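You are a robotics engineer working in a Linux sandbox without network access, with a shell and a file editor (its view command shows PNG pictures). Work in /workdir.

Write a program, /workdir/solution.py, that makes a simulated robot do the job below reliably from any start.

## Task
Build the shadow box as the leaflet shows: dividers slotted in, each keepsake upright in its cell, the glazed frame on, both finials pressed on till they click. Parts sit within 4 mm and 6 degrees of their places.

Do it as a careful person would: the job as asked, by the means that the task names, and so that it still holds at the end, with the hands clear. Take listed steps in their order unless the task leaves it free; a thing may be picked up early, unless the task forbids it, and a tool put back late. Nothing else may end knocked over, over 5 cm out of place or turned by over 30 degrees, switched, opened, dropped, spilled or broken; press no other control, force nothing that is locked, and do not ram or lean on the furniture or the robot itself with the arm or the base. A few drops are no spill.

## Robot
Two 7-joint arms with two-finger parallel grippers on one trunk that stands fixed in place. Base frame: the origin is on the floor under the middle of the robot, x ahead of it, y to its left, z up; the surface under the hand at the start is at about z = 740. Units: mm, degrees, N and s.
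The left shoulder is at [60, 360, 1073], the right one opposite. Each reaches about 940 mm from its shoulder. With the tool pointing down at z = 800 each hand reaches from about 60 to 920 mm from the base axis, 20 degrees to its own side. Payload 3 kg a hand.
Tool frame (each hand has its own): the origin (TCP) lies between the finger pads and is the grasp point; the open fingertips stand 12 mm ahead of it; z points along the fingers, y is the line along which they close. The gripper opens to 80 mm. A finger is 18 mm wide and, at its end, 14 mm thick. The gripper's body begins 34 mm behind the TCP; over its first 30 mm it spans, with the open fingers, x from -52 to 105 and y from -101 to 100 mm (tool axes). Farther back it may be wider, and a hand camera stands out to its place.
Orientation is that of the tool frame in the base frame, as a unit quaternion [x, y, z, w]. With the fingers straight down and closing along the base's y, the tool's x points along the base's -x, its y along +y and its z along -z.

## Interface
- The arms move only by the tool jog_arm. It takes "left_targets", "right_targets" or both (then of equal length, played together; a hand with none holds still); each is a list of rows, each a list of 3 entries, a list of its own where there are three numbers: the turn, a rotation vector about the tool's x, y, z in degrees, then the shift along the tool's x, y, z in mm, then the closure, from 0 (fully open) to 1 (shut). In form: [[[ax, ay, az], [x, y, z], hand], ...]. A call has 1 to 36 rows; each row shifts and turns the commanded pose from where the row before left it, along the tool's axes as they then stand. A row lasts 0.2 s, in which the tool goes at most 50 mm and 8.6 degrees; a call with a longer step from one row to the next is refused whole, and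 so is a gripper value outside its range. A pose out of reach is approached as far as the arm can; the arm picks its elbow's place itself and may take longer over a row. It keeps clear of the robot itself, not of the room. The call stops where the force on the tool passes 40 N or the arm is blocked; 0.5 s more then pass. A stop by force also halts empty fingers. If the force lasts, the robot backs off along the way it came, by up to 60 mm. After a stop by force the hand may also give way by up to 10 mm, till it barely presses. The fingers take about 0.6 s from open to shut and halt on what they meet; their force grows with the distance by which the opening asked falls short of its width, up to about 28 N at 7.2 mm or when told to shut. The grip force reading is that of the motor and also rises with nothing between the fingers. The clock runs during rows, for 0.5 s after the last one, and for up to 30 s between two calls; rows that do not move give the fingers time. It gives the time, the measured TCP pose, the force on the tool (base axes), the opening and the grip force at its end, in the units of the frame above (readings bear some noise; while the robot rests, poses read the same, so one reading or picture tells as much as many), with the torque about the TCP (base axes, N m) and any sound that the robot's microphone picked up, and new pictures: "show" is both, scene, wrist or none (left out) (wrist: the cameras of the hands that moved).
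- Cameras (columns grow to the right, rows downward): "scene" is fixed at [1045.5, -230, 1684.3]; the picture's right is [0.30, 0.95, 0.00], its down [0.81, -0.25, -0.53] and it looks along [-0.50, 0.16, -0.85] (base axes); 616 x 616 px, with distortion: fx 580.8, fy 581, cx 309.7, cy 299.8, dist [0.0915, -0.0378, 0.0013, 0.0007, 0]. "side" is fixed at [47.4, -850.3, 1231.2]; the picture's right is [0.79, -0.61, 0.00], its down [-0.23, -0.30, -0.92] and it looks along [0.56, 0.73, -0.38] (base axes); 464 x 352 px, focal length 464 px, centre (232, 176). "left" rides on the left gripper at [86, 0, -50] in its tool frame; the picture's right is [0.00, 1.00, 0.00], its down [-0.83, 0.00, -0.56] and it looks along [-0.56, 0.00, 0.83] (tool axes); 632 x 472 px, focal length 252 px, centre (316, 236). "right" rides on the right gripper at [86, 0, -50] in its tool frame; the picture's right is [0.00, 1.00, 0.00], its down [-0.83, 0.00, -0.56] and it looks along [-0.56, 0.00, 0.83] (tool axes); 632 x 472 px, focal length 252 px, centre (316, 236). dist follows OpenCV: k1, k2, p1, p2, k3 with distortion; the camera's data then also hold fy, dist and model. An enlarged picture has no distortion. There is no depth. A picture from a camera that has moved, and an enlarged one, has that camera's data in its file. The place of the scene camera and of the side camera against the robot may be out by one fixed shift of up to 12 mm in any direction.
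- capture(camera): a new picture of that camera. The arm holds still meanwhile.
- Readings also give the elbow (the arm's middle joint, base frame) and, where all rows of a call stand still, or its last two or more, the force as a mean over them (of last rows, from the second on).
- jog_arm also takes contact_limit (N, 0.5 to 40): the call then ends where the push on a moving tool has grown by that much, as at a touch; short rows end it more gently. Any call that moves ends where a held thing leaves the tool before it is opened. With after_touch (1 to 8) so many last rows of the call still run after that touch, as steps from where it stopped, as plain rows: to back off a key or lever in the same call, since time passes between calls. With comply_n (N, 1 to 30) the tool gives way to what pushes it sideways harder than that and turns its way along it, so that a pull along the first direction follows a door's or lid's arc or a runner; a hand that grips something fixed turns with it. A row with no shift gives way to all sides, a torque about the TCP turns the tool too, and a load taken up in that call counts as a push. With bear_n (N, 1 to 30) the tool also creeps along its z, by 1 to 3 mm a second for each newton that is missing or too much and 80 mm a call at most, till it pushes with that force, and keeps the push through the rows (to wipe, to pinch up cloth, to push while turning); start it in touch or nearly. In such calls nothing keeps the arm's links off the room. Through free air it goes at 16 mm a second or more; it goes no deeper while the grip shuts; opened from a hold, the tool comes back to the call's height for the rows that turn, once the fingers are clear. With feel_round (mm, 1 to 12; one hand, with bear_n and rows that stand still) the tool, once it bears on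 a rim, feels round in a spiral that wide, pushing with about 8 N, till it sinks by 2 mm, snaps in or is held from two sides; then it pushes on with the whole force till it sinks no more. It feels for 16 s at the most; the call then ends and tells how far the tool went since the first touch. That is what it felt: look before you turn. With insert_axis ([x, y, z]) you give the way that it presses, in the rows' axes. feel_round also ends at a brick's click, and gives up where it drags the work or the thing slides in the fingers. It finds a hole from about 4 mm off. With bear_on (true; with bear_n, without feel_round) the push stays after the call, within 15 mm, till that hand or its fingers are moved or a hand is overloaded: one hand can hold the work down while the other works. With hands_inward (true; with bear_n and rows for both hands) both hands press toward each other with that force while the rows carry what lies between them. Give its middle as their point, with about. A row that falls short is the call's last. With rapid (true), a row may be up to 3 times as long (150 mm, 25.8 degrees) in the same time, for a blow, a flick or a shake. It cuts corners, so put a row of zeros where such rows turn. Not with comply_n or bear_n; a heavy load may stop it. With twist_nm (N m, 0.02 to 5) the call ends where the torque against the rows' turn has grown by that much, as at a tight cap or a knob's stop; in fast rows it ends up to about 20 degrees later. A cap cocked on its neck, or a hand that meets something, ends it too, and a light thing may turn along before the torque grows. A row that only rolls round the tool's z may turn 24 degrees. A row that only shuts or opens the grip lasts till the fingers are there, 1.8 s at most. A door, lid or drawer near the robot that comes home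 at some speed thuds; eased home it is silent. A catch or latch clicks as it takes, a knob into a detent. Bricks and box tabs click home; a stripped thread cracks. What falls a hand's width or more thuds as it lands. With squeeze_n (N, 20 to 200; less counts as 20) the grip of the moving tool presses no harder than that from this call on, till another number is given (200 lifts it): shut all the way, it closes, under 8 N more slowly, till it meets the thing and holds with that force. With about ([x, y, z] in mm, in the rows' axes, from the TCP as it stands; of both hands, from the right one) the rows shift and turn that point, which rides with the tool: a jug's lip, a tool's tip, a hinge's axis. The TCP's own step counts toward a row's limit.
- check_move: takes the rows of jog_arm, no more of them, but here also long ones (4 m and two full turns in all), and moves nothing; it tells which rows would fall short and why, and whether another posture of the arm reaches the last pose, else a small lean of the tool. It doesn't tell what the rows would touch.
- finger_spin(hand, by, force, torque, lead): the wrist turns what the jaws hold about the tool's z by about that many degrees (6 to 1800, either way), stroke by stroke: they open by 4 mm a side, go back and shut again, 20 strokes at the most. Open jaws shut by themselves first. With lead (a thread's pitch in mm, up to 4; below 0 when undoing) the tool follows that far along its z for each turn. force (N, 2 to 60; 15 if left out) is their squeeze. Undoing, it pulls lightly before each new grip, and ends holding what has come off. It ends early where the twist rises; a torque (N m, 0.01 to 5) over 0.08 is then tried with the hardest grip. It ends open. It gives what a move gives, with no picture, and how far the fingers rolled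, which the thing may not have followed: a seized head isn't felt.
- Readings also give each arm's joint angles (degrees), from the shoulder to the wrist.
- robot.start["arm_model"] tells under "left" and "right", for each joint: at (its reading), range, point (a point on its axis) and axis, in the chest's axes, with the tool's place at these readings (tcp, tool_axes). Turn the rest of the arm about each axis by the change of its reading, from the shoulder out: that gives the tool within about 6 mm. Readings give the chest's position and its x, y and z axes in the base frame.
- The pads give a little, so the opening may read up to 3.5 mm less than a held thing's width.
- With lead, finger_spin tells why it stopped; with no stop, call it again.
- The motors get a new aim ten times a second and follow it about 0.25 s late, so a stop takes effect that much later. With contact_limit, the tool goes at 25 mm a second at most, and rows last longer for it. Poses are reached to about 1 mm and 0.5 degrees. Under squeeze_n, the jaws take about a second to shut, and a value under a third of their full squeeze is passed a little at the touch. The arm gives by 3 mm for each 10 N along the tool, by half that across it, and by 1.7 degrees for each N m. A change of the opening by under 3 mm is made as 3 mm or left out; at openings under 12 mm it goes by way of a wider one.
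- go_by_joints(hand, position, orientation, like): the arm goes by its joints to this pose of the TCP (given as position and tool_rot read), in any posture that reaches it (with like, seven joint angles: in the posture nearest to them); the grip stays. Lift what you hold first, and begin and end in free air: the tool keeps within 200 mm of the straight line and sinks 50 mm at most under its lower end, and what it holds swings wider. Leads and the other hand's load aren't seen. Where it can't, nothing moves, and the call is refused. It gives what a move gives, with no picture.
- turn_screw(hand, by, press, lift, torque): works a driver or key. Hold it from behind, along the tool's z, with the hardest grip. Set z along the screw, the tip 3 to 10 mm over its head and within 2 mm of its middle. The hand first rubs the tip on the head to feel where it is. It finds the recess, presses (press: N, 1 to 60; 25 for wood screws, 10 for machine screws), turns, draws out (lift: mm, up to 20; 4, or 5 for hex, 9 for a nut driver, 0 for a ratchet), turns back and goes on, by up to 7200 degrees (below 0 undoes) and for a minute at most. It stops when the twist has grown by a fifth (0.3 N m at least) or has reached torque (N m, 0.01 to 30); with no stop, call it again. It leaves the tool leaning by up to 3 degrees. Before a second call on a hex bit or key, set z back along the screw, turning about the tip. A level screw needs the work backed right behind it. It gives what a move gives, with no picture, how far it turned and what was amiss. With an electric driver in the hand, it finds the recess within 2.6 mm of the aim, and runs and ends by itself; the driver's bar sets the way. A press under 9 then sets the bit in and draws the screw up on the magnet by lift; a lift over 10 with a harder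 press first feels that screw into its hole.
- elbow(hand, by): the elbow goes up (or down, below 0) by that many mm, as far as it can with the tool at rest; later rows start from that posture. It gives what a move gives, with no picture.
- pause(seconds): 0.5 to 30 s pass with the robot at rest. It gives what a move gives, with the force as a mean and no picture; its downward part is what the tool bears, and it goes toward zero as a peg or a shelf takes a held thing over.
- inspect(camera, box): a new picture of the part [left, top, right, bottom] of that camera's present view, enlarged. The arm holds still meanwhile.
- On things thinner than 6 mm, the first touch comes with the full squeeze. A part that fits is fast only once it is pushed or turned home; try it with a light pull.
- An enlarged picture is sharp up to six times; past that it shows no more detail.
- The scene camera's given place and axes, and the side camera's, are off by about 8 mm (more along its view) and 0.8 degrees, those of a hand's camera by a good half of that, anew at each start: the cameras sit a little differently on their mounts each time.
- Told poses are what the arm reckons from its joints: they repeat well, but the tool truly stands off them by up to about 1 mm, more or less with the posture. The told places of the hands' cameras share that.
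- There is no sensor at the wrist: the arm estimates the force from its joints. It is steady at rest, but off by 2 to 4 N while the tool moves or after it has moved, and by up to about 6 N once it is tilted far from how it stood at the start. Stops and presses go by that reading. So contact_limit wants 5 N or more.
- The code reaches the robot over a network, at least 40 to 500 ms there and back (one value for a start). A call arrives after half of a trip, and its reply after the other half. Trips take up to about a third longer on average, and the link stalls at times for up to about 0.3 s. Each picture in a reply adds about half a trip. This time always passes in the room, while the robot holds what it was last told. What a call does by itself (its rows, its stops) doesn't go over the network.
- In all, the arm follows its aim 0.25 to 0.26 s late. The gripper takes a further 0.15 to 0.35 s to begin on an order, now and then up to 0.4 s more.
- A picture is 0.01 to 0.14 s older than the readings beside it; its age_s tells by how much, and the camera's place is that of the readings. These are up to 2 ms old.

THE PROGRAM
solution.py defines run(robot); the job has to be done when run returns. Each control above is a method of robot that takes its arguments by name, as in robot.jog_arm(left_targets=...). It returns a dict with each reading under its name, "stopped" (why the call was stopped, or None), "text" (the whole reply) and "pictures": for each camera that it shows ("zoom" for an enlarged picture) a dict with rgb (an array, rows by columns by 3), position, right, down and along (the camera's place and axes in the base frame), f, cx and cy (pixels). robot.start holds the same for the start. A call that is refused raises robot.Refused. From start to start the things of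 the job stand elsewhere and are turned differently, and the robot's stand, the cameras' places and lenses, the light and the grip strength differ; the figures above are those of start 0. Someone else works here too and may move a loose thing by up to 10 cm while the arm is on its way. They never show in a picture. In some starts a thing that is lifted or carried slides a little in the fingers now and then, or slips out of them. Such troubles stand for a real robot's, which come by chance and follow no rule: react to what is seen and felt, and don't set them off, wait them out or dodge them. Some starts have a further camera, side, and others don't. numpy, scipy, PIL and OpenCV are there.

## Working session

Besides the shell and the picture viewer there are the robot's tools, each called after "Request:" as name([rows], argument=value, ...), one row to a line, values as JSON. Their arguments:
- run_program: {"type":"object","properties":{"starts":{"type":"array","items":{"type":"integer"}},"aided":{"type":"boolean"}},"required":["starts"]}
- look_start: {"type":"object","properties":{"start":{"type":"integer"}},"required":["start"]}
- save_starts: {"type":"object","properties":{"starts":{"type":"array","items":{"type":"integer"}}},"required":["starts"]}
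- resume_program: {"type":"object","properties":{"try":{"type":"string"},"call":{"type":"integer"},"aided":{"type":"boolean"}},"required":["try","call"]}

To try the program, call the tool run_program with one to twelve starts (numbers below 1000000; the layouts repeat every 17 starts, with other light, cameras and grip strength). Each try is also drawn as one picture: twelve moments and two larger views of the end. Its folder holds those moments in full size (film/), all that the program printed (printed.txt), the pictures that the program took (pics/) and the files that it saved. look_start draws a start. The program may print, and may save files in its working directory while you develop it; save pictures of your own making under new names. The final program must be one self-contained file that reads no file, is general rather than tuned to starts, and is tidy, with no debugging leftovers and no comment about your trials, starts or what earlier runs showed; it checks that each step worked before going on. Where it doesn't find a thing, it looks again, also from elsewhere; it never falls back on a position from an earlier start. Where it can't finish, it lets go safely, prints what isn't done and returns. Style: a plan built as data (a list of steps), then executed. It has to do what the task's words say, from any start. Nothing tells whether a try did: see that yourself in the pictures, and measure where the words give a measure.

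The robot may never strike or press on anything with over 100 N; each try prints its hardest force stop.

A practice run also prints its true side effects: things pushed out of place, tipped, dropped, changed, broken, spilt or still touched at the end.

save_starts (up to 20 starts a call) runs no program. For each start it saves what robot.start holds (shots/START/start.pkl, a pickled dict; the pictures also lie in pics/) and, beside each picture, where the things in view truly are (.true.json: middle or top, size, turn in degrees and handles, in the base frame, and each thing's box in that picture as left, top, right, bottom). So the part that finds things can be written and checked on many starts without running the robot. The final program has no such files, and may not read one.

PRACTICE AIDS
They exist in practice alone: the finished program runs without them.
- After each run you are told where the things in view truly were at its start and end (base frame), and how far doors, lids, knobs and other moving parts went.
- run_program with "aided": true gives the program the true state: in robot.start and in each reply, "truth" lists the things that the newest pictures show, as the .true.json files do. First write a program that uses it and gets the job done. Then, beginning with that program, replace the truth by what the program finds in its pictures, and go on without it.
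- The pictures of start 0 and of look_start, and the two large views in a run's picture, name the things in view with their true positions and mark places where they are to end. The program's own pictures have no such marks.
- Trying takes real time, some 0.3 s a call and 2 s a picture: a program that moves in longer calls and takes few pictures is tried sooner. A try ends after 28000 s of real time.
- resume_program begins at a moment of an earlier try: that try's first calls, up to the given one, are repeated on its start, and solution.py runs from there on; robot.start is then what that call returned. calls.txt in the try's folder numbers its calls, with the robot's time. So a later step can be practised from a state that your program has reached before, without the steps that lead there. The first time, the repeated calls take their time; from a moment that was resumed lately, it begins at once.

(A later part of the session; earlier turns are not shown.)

```bash
cd /workdir; cat src/p0* src/p1* src/p2* src/p3*
```

```text
"""Build the shadow box: dividers, keepsakes, glazed frame, finials.

The hand cameras are calibrated on the empty case, every part is found by laying a model of
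its shape and colour on the pictures, and each step of PLAN is checked before the next begins.
Units: mm, degrees, N.
"""
import contextlib
import itertools
import math
from dataclasses import dataclass

import cv2
import numpy as np
from scipy.ndimage import gaussian_filter, uniform_filter1d
from scipy.optimize import minimize

# ---------------------------------------------------------------- geometry

X, Y, Z = np.eye(3)
SIDES = np.array([-1, 1])
CIRCLE = np.array([(math.cos(a), math.sin(a), 0) for a in np.radians(np.arange(0, 360, 15))])
SPHERE = np.vstack([np.roll(CIRCLE, k, axis=1) for k in range(3)])


def unit(vector):
    return np.asarray(vector, float) / max(np.linalg.norm(vector), 1e-9)


def turn(vector):
    """The rotation matrix of a rotation vector in degrees."""
    return cv2.Rodrigues(np.radians(np.asarray(vector, float)))[0]


def angle_between(a, b):
    return math.degrees(math.acos(np.clip(unit(a) @ unit(b), -1, 1)))


def heading(vector):
    return math.degrees(math.atan2(vector[1], vector[0]))


def swing(a, b):
    """The rotation vector that takes direction a to direction b by the shortest way."""
    axis = np.cross(a, b)
    return (unit(axis) if np.linalg.norm(axis) > 1e-9 else X) * angle_between(a, b)


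def wrapped(angle, middle=0.0, period=360.0):
    return (angle - middle + period / 2) % period - period / 2 + middle


def corners(xs, ys, zs):
    return np.array(list(itertools.product(xs, ys, zs)), float)


class Pose:
    """A rigid placement. Calling it maps points, `@` chains two of them."""

    def __init__(self, p=(0, 0, 0), R=np.eye(3)):
        self.p, self.R = np.array(p, float), R

    @classmethod
    def level(cls, x, y, z, yaw):
        return cls((x, y, z), turn(Z * yaw))

    def __call__(self, points):
        return np.asarray(points, float) @ self.R.T + self.p

    def __matmul__(self, other):
        return Pose(self(other.p), self.R @ other.R)

    @property
    def inverse(self):
        return Pose(-self.p @ self.R, self.R.T)

    @property
    def yaw(self):
        return heading(self.R[:, 0])

    @property
    def tilt(self):
        return angle_between(self.R[:, 2], Z)

    def shifted(self, shift):
        return Pose(self.p + shift, self.R)

    def at_height(self, z):
        return Pose((*self.p[:2], z), self.R)

    def nudged(self, change):
        """Shifted (first three numbers) and turned (last three) in its own axes."""
        return self @ Pose(change[:3], turn(change[3:]))


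def pointing_down(yaw=0.0, lean=0.0):
    """Tool axes with the fingers down; with lean they point ahead, away from the camera's side."""
    return turn(Z * yaw) @ turn(Y * -lean) @ np.diag([-1.0, 1.0, -1.0])


# ---------------------------------------------------------------- the things

TABLE_Z, MAT_Z, RACK_Z = 740.0, 748.0, 753.0
FLOOR, GLASS = 6.0, 2.6     # over the undersides of the case and of the frame
FINGERTIP = 12.0    # ahead of the TCP


@dataclass(frozen=True)
class Paint:
    """A colour: hue, chroma and log2 brightness against the surroundings, each with its spread."""

    hue: tuple
    chroma: tuple
    light: tuple

    def misfit(self, colours):
        along, across, light = np.moveaxis(colours @ turn(Z * self.hue[0]), -1, 0)
        return (((along - self.chroma[0]) / self.chroma[1]) ** 2 + (across / self.width) ** 2
                + ((light - self.light[0]) / self.light[1]) ** 2)

    @property
    def width(self):
        return 0.02 + max(self.chroma) * math.radians(self.hue[1])

    def match(self, colours):
        return ramp(self.misfit(colours), 12, 4)

    def density(self, colours):
        return (1 + self.misfit(colours) / 10) ** -6.5 / (15 * self.width * self.chroma[1] * self.light[1])


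GREEN = Paint((134, 6), (0.43, 0.11), (-0.4, 0.5))
LEAF = Paint((86, 5), (0.37, 0.07), (0.0, 0.5))
BLUE = Paint((223, 5), (0.52, 0.12), (0.1, 0.5))
PURPLE = Paint((272, 4), (0.46, 0.1), (0.15, 0.45))
PINK = Paint((347, 7), (0.44, 0.11), (0.4, 0.5))
ORANGE = Paint((22, 2), (0.72, 0.07), (0.6, 0.45))
RED = Paint((2, 3), (0.63, 0.07), (-0.2, 0.6))
TAN = Paint((28, 2), (0.45, 0.07), (0.3, 0.5))
BROWN = Paint((25, 4), (0.35, 0.09), (-0.4, 0.4))
GOLD = Paint((38, 3), (0.70, 0.09), (0.0, 0.7))
EGG = Paint((198, 5), (0.21, 0.04), (0.7, 0.45))
WHITE = Paint((10, 25), (0.055, 0.05), (0.8, 0.25))
CREAM = Paint((27, 8), (0.14, 0.04), (0.3, 0.45))
SILVER = Paint((25, 15), (0.05, 0.08), (-0.4, 0.4))
BLACK = Paint((10, 15), (0.05, 0.06), (-1.8, 0.45))
BLACKER_THAN_SHADE = Paint((10, 15), (0.06, 0.07), (-2.0, 0.3))
TEAL = Paint((181, 5), (0.44, 0.09), (-0.1, 0.6))
YELLOW = Paint((39, 2), (0.72, 0.06), (0.1, 0.6))
GILT = Paint((38, 2), (0.61, 0.06), (0.2, 0.6))
GREY = Paint((30, 45), (-0.04, 0.09), (0.0, 0.7))
DARK = Paint((0, 45), (0.04, 0.1), (-1.8, 0.45))


@dataclass(frozen=True)
class Grip:
    """A way to hold a thing: the tool's pose in the thing's axes, and the opening that it reads."""

    pose: Pose
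    width: float
    cost: float = 0
    improvised: bool = False    # it suits the thing only as that lies now, and its width is a guess


def strung(corner_points):
    """Points close together along the lines from each of these to the next."""
    ends = np.array(corner_points, float)
    return np.vstack([ends[:1], *(np.linspace(a, b, math.ceil(np.linalg.norm(a - b) / 2) + 1)[1:]
                                  for a, b in zip(ends, ends[1:]))])


@dataclass(eq=False)
class Round:
    """A kind of thing turned about its upright axis; its origin is the middle of its foot."""

    name: str
    hold: tuple         # height of the fingertips, and the opening there, when held from above
    waist: tuple        # height and opening at the part by which it is held when it lies
    marks: list         # (paint, radius, height) of discs that tell it from afar
    layers: list        # (paint, outline as (radius, height) pairs) of convex layers, lowest first
    catches = ()

    def __post_init__(self):
        self.paints, outlines = zip(*self.layers)
        self.pieces = [(number, self.rings(outline)) for number, outline in enumerate(outlines, 1)]
        self.points, self.solids = np.vstack([self.rings(strung(outline)) for outline in outlines]), []
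        self.height, self.foot = self.points[:, 2].max(), outlines[0][0][0]
        self.middle = Z * self.height / 2
        self.radius = np.linalg.norm(self.points - self.middle, axis=1).max()
        self.turns = [Pose.level(0, 0, 0, yaw) for yaw in range(0, 360, 18)]
        self.grips = [self.grip(self.hold[0] + 3 + abs(lean) / 12, self.hold[1], lean, 3, abs(lean) / 3)
                      for lean in sorted(range(-40, 41, 8), key=abs)]
        self.turning_grips = [self.grip(*self.waist, side * lean, depth, 3 * (6 - depth))
                              for depth in (6, 3) for lean in range(30, 180, 8) for side in SIDES]
        hull = cv2.convexHull(np.vstack([*outlines, [(0, 0), (0, self.height)]]).astype(np.float32))[:, 0]
        sides = [end - start for start, end in zip(hull, np.roll(hull, -1, 0)) if start[0] + end[0] > 0]
        self.rests = [abs(heading(side)) for side in sides if np.linalg.norm(side) > 3.9]   # tilts at which it can lie
        # Upside down, it goes from one hand to another that faces it and closes crosswise.
        crosswise = Grip(Pose.level(0, 0, 0, 90) @ self.grips[0].pose, self.hold[1])
        self.relays = [(self.grip(*self.waist, lean, 4), crosswise) for lean in (180, 162, -162)]
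        self.offers = [turn(X * side * 90) @ turn(Z * yaw) for side in SIDES for yaw in (90, -90)]

    @staticmethod
    def rings(outline):
        return np.vstack([CIRCLE * radius + Z * height for radius, height in outline])

    @staticmethod
    def grip(height, width, lean, depth, cost=0):
        R = pointing_down(0, lean)
        return Grip(Pose(Z * height - R[:, 2] * (FINGERTIP - depth), R), width, cost)

    def lying(self, middle, axis):
        """The pose that puts its middle there and its upright axis along `axis`."""
        R = turn(Z * heading(axis)) @ turn(Y * angle_between(axis, Z))
        return Pose(middle - R @ self.middle, R)


@dataclass(eq=False)
class Box:
    """A kind of rectangular thing; its origin is the middle of its underside, x its long way."""

    name: str
    paint: Paint
    tint: tuple             # weights of red, green and blue by which it stands out
    outside: tuple          # half length, half width and the two heights of the edges that show
    inside: tuple = None    # the same for its hollow
    studs: tuple = ()       # tops of what sticks out of it
    grips: tuple = ()
    catches = relays = offers = ()

    def __post_init__(self):
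        self.half, self.height = np.array(self.outside[:2]), self.outside[3]
        self.middle = Z * self.height / 2
        self.turns = [Pose(), Pose.level(0, 0, 0, 180)]
        (x, y), heights = self.half, (0, self.height)
        self.hull = corners(x * SIDES, y * SIDES, heights)
        self.solids, self.paints, self.radius = [self.hull], [self.paint], np.hypot(x, y) + 1
        if self.inside:
            self.solids = [corners(side * np.array(xs), side * np.array(ys), heights) for side in SIDES
                           for xs, ys in (((-x, x), (self.inside[1], y)), ((self.inside[0], x), (-y, y)))]
        self.pieces = [(1, solid) for solid in self.solids]
        self.tumbles = [0 * X, *(axis * side * 20 for axis in (X, Y) for side in SIDES)]
        rims = [strung(solid[[1, 3, 7, 5, 1]]) for solid in self.solids]
        self.points = np.vstack([*rims, *(CIRCLE * 3 + stud for stud in self.studs), self.hull])


class Divider(Box):
    """A strip on edge, with two notches that open to its top or its foot."""

    def __init__(self, name, paint, tint, half_length, notch, open_at, catches):
        super().__init__(name, paint, tint, (half_length, 2, 0, 27))
        self.catches = catches      # heights over its seat at which it enters slots
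        self.flat = Box(name, paint, tint, (half_length, 13.5, 0, 4))
        self.tumbles = [X * roll for roll in range(0, 180, 36)]
        teeth = (notch + 2.5, half_length), (2.5 - notch, notch - 2.5), (-half_length, -notch - 2.5)
        self.pieces = [(1, corners(xs, (-2, 2), (13.5, open_at))) for xs in teeth]
        self.pieces.append((1, corners(half_length * SIDES, (-2, 2), (13.5, 27 - open_at))))
        self.grips = sorted((self.by_faces(x, yaw, lean) for x in (0, 16, -16, 56, -56) for yaw in (0, 180)
                             for lean in (0, 10, -10, 20, -20)), key=lambda grip: grip.cost)
        # Lying flat, it is taken by its edges at one end, and the other hand takes the other end.
        self.relays = [(self.by_edges(x, side * (90 + askew), depth), self.by_faces(x - 130, 0, 0))
                       for x in (74, 60) for side in SIDES for askew in (0, 15, -15, 30, -30) for depth in (1, 3, 6)]
        self.offers = [turn(Z * yaw) @ turn(X * roll) for yaw in (90, -90) for roll in (45, -45)]

    @staticmethod
    def by_faces(x, yaw, lean):
        return Grip(Pose((x, 0, 25), pointing_down(yaw, lean)), 3.5, abs(x) / 6 + abs(lean) / 2)

    def by_edges(self, x, roll, depth):
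        R = turn(X * roll) @ pointing_down(180)
        askew = math.radians(abs(abs(roll) - 90))
        beyond = depth + 13.5 * math.sin(askew)
        pose = Pose(self.middle + X * x + R[:, 2] * (beyond - FINGERTIP), R)
        return Grip(pose, 27 * math.cos(askew) + 4 * math.sin(askew) - 1, 30 * askew + 6 / depth + (74 - x) / 7)


FRAME_GRIPS = [Grip(Pose((x, y, 16.8), pointing_down(yaw + flip)), 15.6, cost)
               for x, y, yaw, cost in ((0, 91, 0, 0), (103, 0, 90, 12)) for flip in (0, 180)]
RING = np.array([0, 105.5, 4])

MAT = Box('mat', GREY, (-1, 0, 1), (420, 170, 8, 8))
RACK = Box('rack', BROWN, (1, 0, -1), (65, 70, 0, 16))
CASE = Box('case', DARK, (-0.33, -0.33, -0.33), (108.6, 96.65, 0.5, 34), (96.7, 84.8, 6.7, 33.8),
           studs=((-103, 0, 53), (103, 0, 53), RING))
FRAME = Box('glazed frame', GILT, (0.5, 0.5, -1), (110.7, 98.7, 11.6, 11.6), (95, 83, 11.6, 11.6), grips=FRAME_GRIPS)
LONG_DIVIDER = Divider('long divider', TEAL, (-1, 0.5, 0.5), 100, 33, 27, catches=(28,))
SHORT_DIVIDER = Divider('short divider', YELLOW, (0.3, 0.7, -1), 88, 29, 0, catches=(28, 11.5))

BOTTLE = Round('ink bottle', (17.5, 13.5), (7, 26), [(GREEN, 12, 12)],
               [(GREEN, [(13.3, 0), (13.5, 13.5), (7, 17)]), (GREEN, [(7.3, 17), (7, 25)])])
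WATCH = Round('watch face', (5, 34.8), (5, 34.8), [(WHITE, 16, 11)],
              [(SILVER, [(17.8, 0), (18, 9), (17, 11)]), (WHITE, [(16.3, 11)])])
REEL = Round('cotton reel', (18, 26.8), (12.5, 26.8), [(RED, 13, 4), (TAN, 13, 25)],
             [(TAN, [(14, 0), (14, 3)]), (RED, [(12.7, 3), (12.7, 22)]), (TAN, [(14, 22), (14, 25)])])
THIMBLE = Round('thimble', (10, 17.8), (9, 19), [(BLUE, 10, 10)], [(BLUE, [(10.5, 0), (9, 16), (5, 22)])])
ROSE = Round('rose', (9, 32.2), (9, 32.2), [(PINK, 15, 12)],
             [(LEAF, [(13, 0), (13, 3)]), (PINK, [(8, 3), (17, 10), (16, 14), (10, 17.5)])])
TOADSTOOL = Round('toadstool', (11, 31.2), (14, 31.2), [(ORANGE, 15, 17)],
                  [(CREAM, [(13, 0), (11.5, 3)]), (CREAM, [(7, 3), (7, 11)]),
                   (ORANGE, [(7, 11), (15.5, 12), (16.5, 16), (13, 22.5), (6, 26)])])
NEST = Round('nest', (15, 14.6), (8, 36.6), [(EGG, 7, 19), (BROWN, 18, 10)],
             [(BROWN, [(15, 0), (19, 5), (18.5, 12.5)]), (EGG, [(8, 14), (8, 20), (4, 24)])])
KNOB = Round('china knob', (11, 28.5), (13.5, 28.5), [(PURPLE, 14, 15)],
             [(GOLD, [(11, 0), (11, 2), (6, 3)]), (GOLD, [(6, 3), (6, 9)]),
              (PURPLE, [(6, 9), (15, 10), (15, 17.5), (8, 22), (4, 23)])])
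COG = Round('cog', (6, 14.8), (2, 35.6), [(GOLD, 16, 5)],
            [(GOLD, [(17.5, 0), (17.5, 4)]), (GOLD, [(7.5, 4), (7.5, 12)]), (GOLD, [(4, 12)])])
FINIAL = Round('finial', (3.5, 14), (5, 14), [(BLACKER_THAN_SHADE, 7, 7), (BLACK, 7, 7)],
               [(BLACK, [(7.5, 0), (7.5, 8), (6, 13), (2, 17)])])


# ---------------------------------------------------------------- the plan


@dataclass(frozen=True)
class Step:
    """One step of the leaflet. The place is in the case's axes: x from peg to peg, y to the ring."""

    action: str
    kind: object
    x: float
    y: float
    z: float
    yaw: float = 0

    @property
    def place(self):
        return Pose.level(self.x, self.y, self.z, self.yaw)

    def __str__(self):
        return f"{self.action.replace('_', ' ')} the {self.kind.name} at ({self.x}, {self.y})"


PLAN = [
    Step('slot_in', LONG_DIVIDER, 0, 29, 6),
    Step('slot_in', LONG_DIVIDER, 0, -29, 6),
    Step('slot_in', SHORT_DIVIDER, 33, 0, 6, 90),
    Step('slot_in', SHORT_DIVIDER, -33, 0, 6, 90),
    Step('stand_in', BOTTLE, 66, 58, 6),
    Step('stand_in', WATCH, 0, 58, 6),
    Step('stand_in', REEL, -66, 58, 6),
    Step('stand_in', THIMBLE, 66, 0, 6),
    Step('stand_in', ROSE, 0, 0, 6),
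    Step('stand_in', TOADSTOOL, -66, 0, 6),
    Step('stand_in', NEST, 66, -58, 6),
    Step('stand_in', KNOB, 0, -58, 6),
    Step('stand_in', COG, -66, -58, 6),
    Step('lay_on', FRAME, 0, 0, 34),
    Step('press_on', FINIAL, 103, 0, 46.5),
    Step('press_on', FINIAL, -103, 0, 46.5),
]


# ---------------------------------------------------------------- pictures


def ramp(values, zero, one):
    return np.clip((values - zero) / (one - zero), 0, 1)


def fill_hull(image, pixels, value):
    hull = cv2.convexHull(np.clip(pixels * 16, -1e6, 1e6).round().astype(np.int32))
    cv2.fillConvexPoly(image, hull, value, shift=4)


class View:
    """A picture of a hand's camera, together with where that hand stood."""

    def __init__(self, picture, arm):
        self.arm, self.tool, self.opening, self.load = arm, arm.measured, arm.opening, arm.load_hulls()
        u, _, v = np.linalg.svd(np.stack([picture[k] for k in ('right', 'down', 'along')], 1))
        self.told = Pose(picture['position'], u @ v)
        self.f = picture['f']
        self.centre = np.array([picture['cx'], picture['cy']]) - 0.5
        self.raw = cv2.GaussianBlur(picture['rgb'].astype(np.float32), (0, 0), 0.7)
        self.size = np.array(self.raw.shape[1::-1])

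    @property
    def camera(self):
        return self.told @ self.arm.mount

    @property
    def rgb(self):
        """The picture with the mat's colour made grey; what is overexposed stays white."""
        return np.minimum(self.raw * self.arm.white_balance, 255 * self.arm.white_balance.min())

    def project(self, points, camera=None):
        seen = (camera or self.camera).inverse(points)
        return seen[..., :2] / np.maximum(seen[..., 2:], 1.0) * self.f + self.centre

    def sample(self, image, pixels):
        """The image's values at these pixels; NaN outside it."""
        rows = pixels.reshape(len(pixels), -1, 2).astype(np.float32)
        values = cv2.remap(image.astype(np.float32), rows, None, cv2.INTER_LINEAR, borderValue=(np.nan,) * 4)
        return values.reshape(pixels.shape[:-1] + image.shape[2:])

    def clear_of(self, hulls=()):
        """1 where neither the gripper nor one of these convex bodies is in the way, else NaN."""
        clear = np.ones(self.raw.shape[:2], np.float32)
        inner = self.opening / 2 - 1
        fingers = [[*corners((-10, 10), (side * inner, side * (inner + 17)), (-6, 13)),
                    *corners((-13, 13), (side * (inner + 8), side * (inner + 52)), (-36,))]
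                   for side in (-1, 1)]
        palm = corners((-52, 24), (-101, 101), (-34, -40))
        for hull in [*map(self.tool, fingers), self.tool(palm), *self.load, *hulls]:
            if self.camera.inverse(hull)[:, 2].max() > 1:
                fill_hull(clear, self.project(hull), np.nan)
        return clear

    def colours(self, distance):
        """Each pixel's chroma (two numbers) and log2 brightness against the 40 mm or so round it."""
        rgb = self.rgb
        top = rgb.max(2)
        shrink = min(1.0, distance / self.f / 4)
        small = cv2.resize(np.minimum(top, 255), None, fx=shrink, fy=shrink, interpolation=cv2.INTER_AREA)
        around = cv2.resize(cv2.medianBlur(small.astype(np.uint8), 21).astype(np.float32), tuple(self.size))
        hue = np.radians(cv2.cvtColor(rgb, cv2.COLOR_RGB2HSV)[..., 0])
        chroma = (top - rgb.min(2)) / (top + 8)
        return np.dstack([chroma * np.cos(hue), chroma * np.sin(hue), np.log2((top + 4) / (around + 4))])


# ---------------------------------------------------------------- straight-edged things


def box_edges(kind, eye):
    """The edges that bound a box and its hollow as seen from `eye`: (start, end, outward)."""
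    edges = []
    for shape, sense in ((kind.outside, 1), (kind.inside, -1)):
        if not shape:
            continue
        half, low, high = np.array([*shape[:2], 0]), shape[2], shape[3]
        facing = {(axis, side): eye[axis] * side > half[axis] for axis in (0, 1) for side in SIDES}
        for (axis, side), faces_eye in facing.items():
            out, along = np.eye(3)[axis] * side, np.eye(3)[1 - axis] * half * 0.87
            middle = out * half + Z * (low if faces_eye == (sense > 0) else high)
            edges.append((middle - along, middle + along, out * sense))
        for x, y in itertools.product(SIDES, SIDES):
            if sense > 0 and high - low > 20 and facing[0, x] != facing[1, y]:
                corner = half * (x, y, 0)
                edges.append((corner + Z * (low + 3), corner + Z * (high - 3), np.array([x, y, 0])))
    return edges


class EdgePoints:
    """Points of a model's edges, each with the pixel where a view shows that edge."""

    def __init__(self, view, kind, pose, reach):
        edges = box_edges(kind, pose.inverse(view.camera.p))
        start, end, outward = (np.array(part)[:, None] for part in zip(*edges))
        points = start + (end - start) * np.linspace(0, 1, 30)[:, None]
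        pixels = view.project(pose(points))
        along = view.project(pose(points + (end - start) * 1e-3)) - pixels
        normals = along[..., ::-1] * (-1, 1) / (np.linalg.norm(along, axis=2, keepdims=True) + 1e-9)
        normals *= np.sign(((view.project(pose(points + outward)) - pixels) * normals).sum(2))[..., None]
        scale = view.f / np.linalg.norm(pose(points) - view.camera.p, axis=2)
        steps = np.linspace(-1, 1, 41) * np.maximum(reach * scale, 2.5)[..., None]
        rays = pixels[:, :, None] + normals[:, :, None] * steps[..., None]
        width = np.maximum(steps[..., 1:2, None] - steps[..., :1, None], 0.75) * normals[:, :, None]
        image = view.rgb * view.clear_of()[..., None]
        before, after = view.sample(image, rays - width), view.sample(image, rays + width)
        change = np.nan_to_num(before - after)
        fall = change @ kind.tint if reach > 2 else np.linalg.norm(change, axis=3) / 1.7
        light = np.nan_to_num(before + after).mean(3) / 2
        contrast = fall / (light + 25)
        votes = uniform_filter1d(np.minimum(contrast, 0.6), 9 if reach > 2 else 3, axis=1)
        best = np.clip(votes.argmax(2), 1, 39)[..., None]
        near = np.abs(np.arange(41) - best) * (steps[..., 1:2] - steps[..., :1]) <= 1.6
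        weights = (np.maximum(fall, 0) * light) ** 2 * near + 1e-9
        offsets = (weights * steps).sum(2) / weights.sum(2)
        self.visible = np.isfinite(view.sample(image, pixels)[..., 0])
        found = self.visible & (np.take_along_axis(contrast, best, 2)[..., 0] > 0.025)
        self.view, self.points, self.normals = view, points[found], normals[found]
        self.pixels = (pixels + normals * offsets[..., None])[found]
        self.scale = scale[found]

    def errors(self, pose, camera=None):
        """By how many mm each point misses its edge."""
        gap = self.view.project(pose(self.points), camera) - self.pixels
        return (gap * self.normals).sum(1) / self.scale


def least_squares(errors, start, leeway, tolerance):
    """Robust Gauss-Newton; `leeway` is how far each number is expected to lie from zero."""
    x, leeway = np.array(start, float), np.array(leeway, float)
    for _ in range(5):
        r = errors(x)
        J = np.stack([(errors(x + step) - r) / 1e-3 for step in np.eye(len(x)) * 1e-3], 1)
        weighted = J.T / (1 + (r / tolerance) ** 2) ** 2 / 8
        x -= np.linalg.solve(weighted @ J + np.diag(leeway ** -2), weighted @ r + x / leeway ** 2)
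    return x


def narrowing(reach):
    return [r for r in (36, 22, 14, 9, 5, 3) if r <= reach] + [1.8, 1.2, 1.2]


def agreement(found, errors):
    """The share of the visible edge points that lie where the model has them."""
    return (np.abs(errors) < 0.6).sum() / max(sum(f.visible.sum() for f in found), 30)


def best_fit(fits):
    return max(fits, key=lambda fit: fit[1])


def fit_edges(kind, pose, views, reach, leeway=(20, 20, 0.01, 0.01, 0.01, 10)):
    """The pose near this one that lays the kind's edges on those in the views, and how well."""
    change = np.zeros(6)
    for span in narrowing(reach):
        found = [EdgePoints(view, kind, pose.nudged(change), span) for view in views]

        def errors(x):
            return np.concatenate([f.errors(pose.nudged(x)) for f in found])

        change = least_squares(errors, change, leeway, span / 2.5)
    return pose.nudged(change), agreement(found, errors(change))


def calibrate(arm, case, views):
    """From views of the empty case: its pose, how well that fits, and the camera's seat on the hand."""
    case, x = case.at_height(MAT_Z), np.zeros(12)
    leeway = [4, 4, 8, 0.5, 0.5, 0.5, 30, 30, 0.5, 0.01, 0.01, 10]
    for span in [36, *narrowing(36)]:
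        arm.mount = Pose().nudged(x[:6])
        found = [EdgePoints(view, CASE, case.nudged(x[6:]), span) for view in views]

        def errors(y):
            return np.concatenate([f.errors(case.nudged(y[6:]), f.view.told.nudged(y[:6])) for f in found])

        x = least_squares(errors, x, leeway, span / 2.5)
    return case.nudged(x[6:]), agreement(found, errors(x)), Pose().nudged(x[:6])
```

```bash
cd /workdir; cat src/p4* src/p5* src/p6*
```

```text
# ---------------------------------------------------------------- silhouettes


class Patch:
    """The part of a view round a thing, with each pixel's odds for each of its paints."""

    LOW, BIN, BINS = np.array([-1, -1, -3]), np.array([0.025, 0.025, 0.12]), (80, 80, 42)

    def __init__(self, view, kind, pose, reach, hulls):
        middle = pose(kind.middle)
        distance = np.linalg.norm(middle - view.camera.p)
        outline = view.project(middle + (kind.radius + reach + 6) * SPHERE)
        self.size = 140 if isinstance(kind, Round) else 300
        self.origin, self.zoom = outline.min(0), self.size / np.ptp(outline, axis=0)
        pixels = np.dstack(np.meshgrid(*[np.arange(self.size)] * 2)) / self.zoom + self.origin
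        colours = view.sample(view.colours(distance) * view.clear_of(hulls)[..., None], pixels)
        self.seen, self.colours = np.isfinite(colours[..., 0]), np.nan_to_num(colours)
        bins = np.clip((self.colours - self.LOW) / self.BIN, 0, np.array(self.BINS) - 1).astype(int)
        self.bins = np.ravel_multi_index(np.moveaxis(bins, 2, 0), self.BINS)
        steps = [np.linalg.norm(np.diff(colours * (3, 3, 1), axis=axis), axis=2) for axis in (0, 1)]
        steps = [np.nan_to_num(step) for step in steps]
        self.edges = [60 * np.clip(step - gaussian_filter(step, 3), 0, 0.1) for step in steps]
        self.view, self.camera, self.kind = view, view.camera, kind
        self.per_mm = self.size / (2 * (kind.radius + reach + 6))
        self.learn(pose, reach)

    def labels(self, pose):
        """For each pixel, the number of the thing's paint that it would show, else 0."""
        image = np.zeros((self.size, self.size), np.uint8)
        eye_height = (self.camera.p - pose.p) @ pose.R[:, 2]
        for number, points in sorted(self.kind.pieces, key=lambda piece: -abs(piece[1][:, 2].mean() - eye_height)):
            fill_hull(image, (self.view.project(pose(points), self.camera) - self.origin) * self.zoom, number)
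        return image

    def density(self, where):
        counts = np.bincount(self.bins[where & self.seen], minlength=math.prod(self.BINS))
        smooth = gaussian_filter(counts.reshape(self.BINS).astype(np.float32), 1.0, truncate=3)
        return smooth.ravel()[self.bins] / (counts.sum() + 30) / self.BIN.prod()

    def learn(self, pose, doubt):
        """Learn the colours round the thing and, once its pose is in little doubt, on it."""
        labels = self.labels(pose)
        away = cv2.distanceTransform((labels == 0).astype(np.uint8), cv2.DIST_L2, 3) / self.per_mm
        ground = self.density((away > doubt) & (away < doubt + 8)) + 0.3
        odds = [np.zeros(labels.shape)]
        for number, paint in enumerate(self.kind.paints, 1):
            density = paint.density(self.colours)
            if doubt < 2:
                core = cv2.erode((labels == number).astype(np.uint8), np.ones((5, 5))) > 0
                density = 0.3 * density + 0.7 * self.density(core)
            odds.append(np.clip(np.log((density + 0.3) / ground), -3, 3) * self.seen)
        self.odds = np.stack(odds).astype(np.float32)

    def evidence(self, pose):
        """The summed log odds, by area in mm^2, for the thing being at this pose."""
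        labels = self.labels(pose)
        outline = sum(edge[np.diff(labels, axis=axis) != 0].sum() for axis, edge in enumerate(self.edges))
        return (np.take_along_axis(self.odds, labels[None], 0).sum() + outline) / self.per_mm ** 2

    def likeness(self, pose):
        """The mean log odds where the thing would show; 0 if too little of it is in view."""
        labels = self.labels(pose)
        shown = max(((labels > 0) & self.seen).sum(), 0.5 * (self.kind.radius * self.per_mm) ** 2)
        return np.take_along_axis(self.odds, labels[None], 0).sum() / shown


def evidence(patches, pose):
    return sum(patch.evidence(pose) for patch in patches)


def climb(patches, pose, steps):
    """The best pose nearby; `steps` are first steps along x, y, z and about its own axes, 0 for none."""
    steps, kind = np.array(steps, float), patches[0].kind
    free = (np.eye(6)[:len(steps)] * steps[:, None])[steps > 0]

    def moved(x):
        change = x @ free
        R = pose.R @ turn(change[3:])
        return Pose(pose(kind.middle) + change[:3] - R @ kind.middle, R)

    simplex = np.vstack([np.zeros(len(free)), np.eye(len(free))])
    best = minimize(lambda x: -evidence(patches, moved(x)), simplex[0], method='Nelder-Mead',
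                    options={'initial_simplex': simplex, 'xatol': 0.04, 'fatol': np.inf, 'maxfev': 260})
    return moved(best.x)


def fit_round(patches, pose, reach):
    """The pose of a round thing near this one, whichever way up it lies; upright in case of doubt."""
    kind = patches[0].kind

    def merit(guess):
        total = evidence(patches, guess)
        return total - 0.08 * abs(total) * (guess.tilt > 60)

    pose = climb(patches, pose, (reach / 2, reach / 2, 2, 0, 0))
    overturned = [-Z, *(turn(axis * tilt) @ Z for axis in CIRCLE[::3] for tilt in (70, 115))]
    for doubt in (1.5, 0.75):
        middle = pose(kind.middle)
        guesses = sorted((kind.lying(middle, axis) for axis in overturned), key=merit)[-3:]
        guesses += [pose, kind.lying(middle, Z)]
        pose = max((climb(patches, guess, (1.5, 1.5, 1.5, 15, 15)) for guess in guesses), key=merit)
        for patch in patches:
            patch.learn(pose, doubt)
    return climb(patches, pose, (0.6, 0.6, 0.6, 4, 4))


def fit_fallen(patches, pose):
    """The pose of a box near this one, whether it stands, leans or lies."""
    kind = patches[0].kind

    def tumbled(guess, rotation):
        return guess @ Pose(kind.middle, turn(rotation)) @ Pose(-kind.middle)

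    def best(guesses, steps):
        return max((climb(patches, guess, steps) for guess in guesses), key=lambda fit: evidence(patches, fit))

    pose = best([pose], (10, 10, 10, 0, 4, 4))
    for doubt in (4, 1.5):
        pose = best((tumbled(pose, rotation) for rotation in kind.tumbles), (4, 4, 4, 15, 2, 2))
        for patch in patches:
            patch.learn(pose, doubt)
    either_way = [guess for guess in (pose, tumbled(pose, X * 180)) if guess.tilt < 140]
    return best(either_way, (1.5, 1.5, 1.5, 5, 0.7, 0.7))


# ---------------------------------------------------------------- searching the table


class Map:
    """Views laid onto a horizontal grid, to look for shapes by their true size and colour."""

    def __init__(self, views, low, high, step, hulls=()):
        self.step, self.views = step, views
        axes = [np.arange(a, b, step) for a, b in zip(low[:2], high[:2])]
        self.xy = np.stack(np.meshgrid(*axes, indexing='ij'), -1)
        self.colours = [view.colours(130) * view.clear_of(hulls)[..., None] for view in views]

    def at(self, heights):
        return np.dstack([self.xy, np.broadcast_to(heights, self.xy.shape[:2])])

    def layers(self, paint, *heights):
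        """For each view, how well each cell shows the paint at all these heights; NaN if unseen."""
        layers = []
        for view, colours in zip(self.views, self.colours):
            match, layer = paint.match(colours), 1.0
            for z in heights:
                points = self.at(z)
                steep = np.linalg.norm(points - view.camera.p, axis=2) < 1.9 * (view.camera.p[2] - z)
                layer = layer * np.where(steep, view.sample(match, view.project(points)), np.nan)
            layers.append(layer)
        return np.array(layers, np.float32)

    def stencil(self, radius, yaw=0.0):
        """The coordinates, in axes turned by yaw, of the cells round a point."""
        span = np.arange(-math.ceil(radius / self.step), math.ceil(radius / self.step) + 1) * self.step
        return np.stack(np.meshgrid(span, span, indexing='ij'), -1) @ turn(Z * yaw)[:2, :2]

    @staticmethod
    def means(layers, *shapes):
        """For each shape, the layers' mean under it at each cell."""
        count = np.isfinite(layers).sum(0)
        both = np.dstack([np.nansum(layers, 0) / np.maximum(count, 1), count > 0]).astype(np.float32)
        for shape in shapes:
            sums = cv2.filter2D(both, -1, shape / np.float32(shape.sum()), borderType=cv2.BORDER_CONSTANT)
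            yield sums[..., 0] / np.maximum(sums[..., 1], 0.8)

    def peaks(self, score, count):
        for _ in range(count):
            cell = np.unravel_index(score.argmax(), score.shape)
            yield cell
            score = np.where(np.linalg.norm(self.xy - self.xy[cell], axis=2) < 25, -1, score)

    def seek_round(self, kind, ground):
        """The likeliest places of a round thing, as (score, pose), given the ground's height at each cell."""
        scores = []
        for paint, radius, height in kind.marks:
            cells = self.stencil(radius + 16)
            distance = np.linalg.norm(cells, axis=2)
            ring = (distance > radius + 5) & (distance < radius + 16)
            sectors = (ring & (cells @ way[:2] > 0.87 * distance) for way in CIRCLE[::3])
            on, *beside = self.means(self.layers(paint, ground + height), distance <= radius, *sectors)
            scores.append(on - np.sort(beside, 0)[-3:].mean(0))
        score = (scores[0] + np.mean(scores, 0)) / 2
        return [(score[cell], Pose((*self.xy[cell], ground[cell]))) for cell in self.peaks(score, 10)]

    def seek_box(self, kind, base, yaws=range(0, 180, 3)):
        """The likeliest places of a box, as (score, pose); a box looks the same turned half round."""
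        heights = (10, 24) if isinstance(kind, Divider) else (kind.height,)
        layers = self.layers(kind.paint, *(base + height for height in heights))
        band = kind.half[0] - kind.inside[0] if kind.inside else np.inf
        scores = []
        for yaw in yaws:
            along, across = np.moveaxis(kind.half - np.abs(self.stencil(np.hypot(*kind.half) + 20, yaw)), 2, 0)
            depth = np.minimum(along, across)
            flanks = [(np.abs(along + 10) < 5) & (across >= 0), (np.abs(across + 10) < 5) & (along >= 0),
                      np.abs(depth - band - 22) < 8]
            on, *beside = self.means(layers, (depth >= 0) & (depth <= band), *(f for f in flanks if f.any()))
            scores.append(on - np.max(beside, 0))
        score, best = np.max(scores, 0), np.argmax(scores, 0)
        return [(score[cell], Pose.level(*self.xy[cell], base, yaws[best[cell]])) for cell in self.peaks(score, 3)]

    def seek_fallen(self, kind):
        """The likeliest places of a divider or frame that may lie on the mat, the rack or the case."""
        heights = [MAT_Z + below for below in (0, RACK.height, CASE.height)]
        if isinstance(kind, Divider):
            found = self.seek_box(kind, RACK_Z) + [(score, pose @ Pose((0, 13.5, 2), turn(X * 90)))
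                                                   for z in heights for score, pose in self.seek_box(kind.flat, z)]
        else:
            found = [candidate for z in heights for candidate in self.seek_box(kind, z)]
        return sorted(found, key=lambda candidate: -candidate[0])


# ---------------------------------------------------------------- the arms

SHOULDER = np.array([60.0, 360.0, 0.0])     # the left one, from the chest
PLAIN_POSTURE = [0, 5, 0, 120, 0, 55, 0]
OPEN = 80.0


class Setback(Exception):
    """A step went wrong in a way that another attempt may mend."""


@dataclass
class Load:
    """What a hand holds: the thing, its pose in the tool's axes, and the tool and opening when taken."""

    thing: object
    pose: Pose
    origin: Pose
    opening: float


class Arm:
    """One arm: where it is aimed, what it reads, what it holds and how its camera sits."""

    def __init__(self, robot, name):
        self.robot, self.name = robot, name
        self.side = 1 if name == 'left' else -1
        self.shoulder = robot.start['chest position'] + SHOULDER * (1, self.side, 1)
        self.mount, self.white_balance = Pose(), np.ones(3, np.float32)
        self.load, self.clicks = None, 0
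        self.read(robot.start)
        self.aim, self.width = self.measured, OPEN
        self.first_view = View(robot.start['pictures'][name], self)
        self.lens = self.measured.inverse @ self.first_view.told

    def read(self, reply):
        *axis, cosine = reply[f'{self.name}_tool_rot']
        angle = 2 * math.degrees(math.atan2(np.linalg.norm(axis), cosine))
        self.measured = Pose(reply[f'{self.name}_position'], turn(unit(axis) * angle))
        self.opening = reply[f'{self.name}_gripper_width']
        self.elbow, self.joints = np.array(reply[f'{self.name}_elbow']), reply[f'{self.name}_joint angles']
        self.clicks += any(sound in str(reply.get('heard')) for sound in ('snap', 'click'))
        return reply

    def holds(self):
        return self.load is not None and self.opening > max(self.load.opening - 3, self.load.opening / 2)

    def load_hulls(self):
        """The convex parts of what it holds, in the base frame."""
        if not self.load:
            return []
        kind = self.load.thing.kind
        return [(self.measured @ self.load.pose)(part) for part in kind.solids or [kind.points]]

    def attitude(self, pose):
        """The swing of the fingers from straight down, and the hand's yaw within its wrist's range."""
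        tip = swing(-Z, pose.R[:, 2])
        yaw = Pose(R=turn(-tip) @ pose.R @ pointing_down()).yaw
        return np.array([*tip, wrapped(yaw, -80 * self.side)])

    def reaches(self, pose):
        """Whether the pose lies well within the arm's reach."""
        fingers = pose.R[:, 2]
        flange = pose.p - 207 * fingers - self.shoulder
        wrist = flange - 88 * unit(flange - fingers * (flange @ fingers))
        return 228 < np.linalg.norm(wrist) < 708 and abs(self.attitude(pose)[3] + 80 * self.side) < 150

    def raise_elbow(self):
        """An elbow that has swung sideways is brought back up before it winds up the shoulder or nears a wall."""
        if abs(self.joints[2]) > 35 or (self.elbow - self.shoulder)[1] * self.side > 45:
            self.read(self.robot.elbow(hand=self.name, by=250))

    @property
    def wound_up(self):
        """Whether the shoulder has turned half round, so that every move swings the elbow far out."""
        return abs(self.joints[2]) > 90

    def unwind(self):
        """Go by the joints from high over the table to a plain posture, if there is a way."""
        with contextlib.suppress(self.robot.Refused):
            self.read(self.robot.go_by_joints(hand=self.name, position=[600, 300 * self.side, 1000],
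                                              orientation=[0, 1, 0, 0], like=PLAIN_POSTURE))
        self.aim = self.measured

    def rows(self, way, pace=45.0, spin=8.0):
        """Rows that lead from the present aim through these poses."""
        rows, last = [], self.aim
        for goal in way:
            start, first, change = last, self.attitude(last), self.attitude(goal) - self.attitude(last)
            count = math.ceil(max(np.linalg.norm(goal.p - start.p) / pace, np.linalg.norm(change) / spin, 0.01))
            for share in np.arange(1, count + 1) / count:
                *tip, yaw = first + change * share
                pose = Pose(start.p + (goal.p - start.p) * share, turn(tip) @ pointing_down(yaw))
                step, last = last.inverse @ pose, pose
                rows.append([np.degrees(cv2.Rodrigues(step.R)[0].ravel()).tolist(), step.p.tolist(),
                             1 - float(self.width) / OPEN])
        return rows

    def can_follow(self, way):
        reply = self.robot.check_move(**{f'{self.name}_targets': self.rows(way, 400, 45)})
        return f'{self.name} hand would fall short' not in reply

    def move(self, *way, pace=45.0, spin=8.0, rest=0, **options):
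        """Go through these poses and stay for `rest` rows; gives the reply. A stop ends the move."""
        rows = self.rows([*way, *way[-1:] * rest], pace, spin)
        for first in range(0, len(rows), 36):
            reply = self.read(self.robot.jog_arm(**{f'{self.name}_targets': rows[first:first + 36]}, **options))
            if reply['stopped']:
                break
        self.aim = self.measured if reply['stopped'] or options.keys() & {'bear_n', 'comply_n'} else way[-1]
        return reply

    def grip(self, width):
        self.width = width
        self.move(self.aim, rest=2)

    def look(self, points=None):
        """A view from the hand's camera, enlarged to these points if any are given."""
        if points is None:
            return View(self.robot.capture(camera=self.name)['pictures'][self.name], self)
        whole = self.first_view.size
        pixels = np.clip(self.first_view.project(points, self.measured @ self.lens @ self.mount), 0, whole)
        size = whole * np.clip((np.ptp(pixels, axis=0) / whole).max(), 1 / 6, 1)
        low = np.clip((pixels.min(0) + pixels.max(0) - size) / 2, 0, whole - size)
        box = [int(edge) for edge in (*low, *(low + size))]
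        return View(self.robot.inspect(camera=self.name, box=box)['pictures']['zoom'], self)
```

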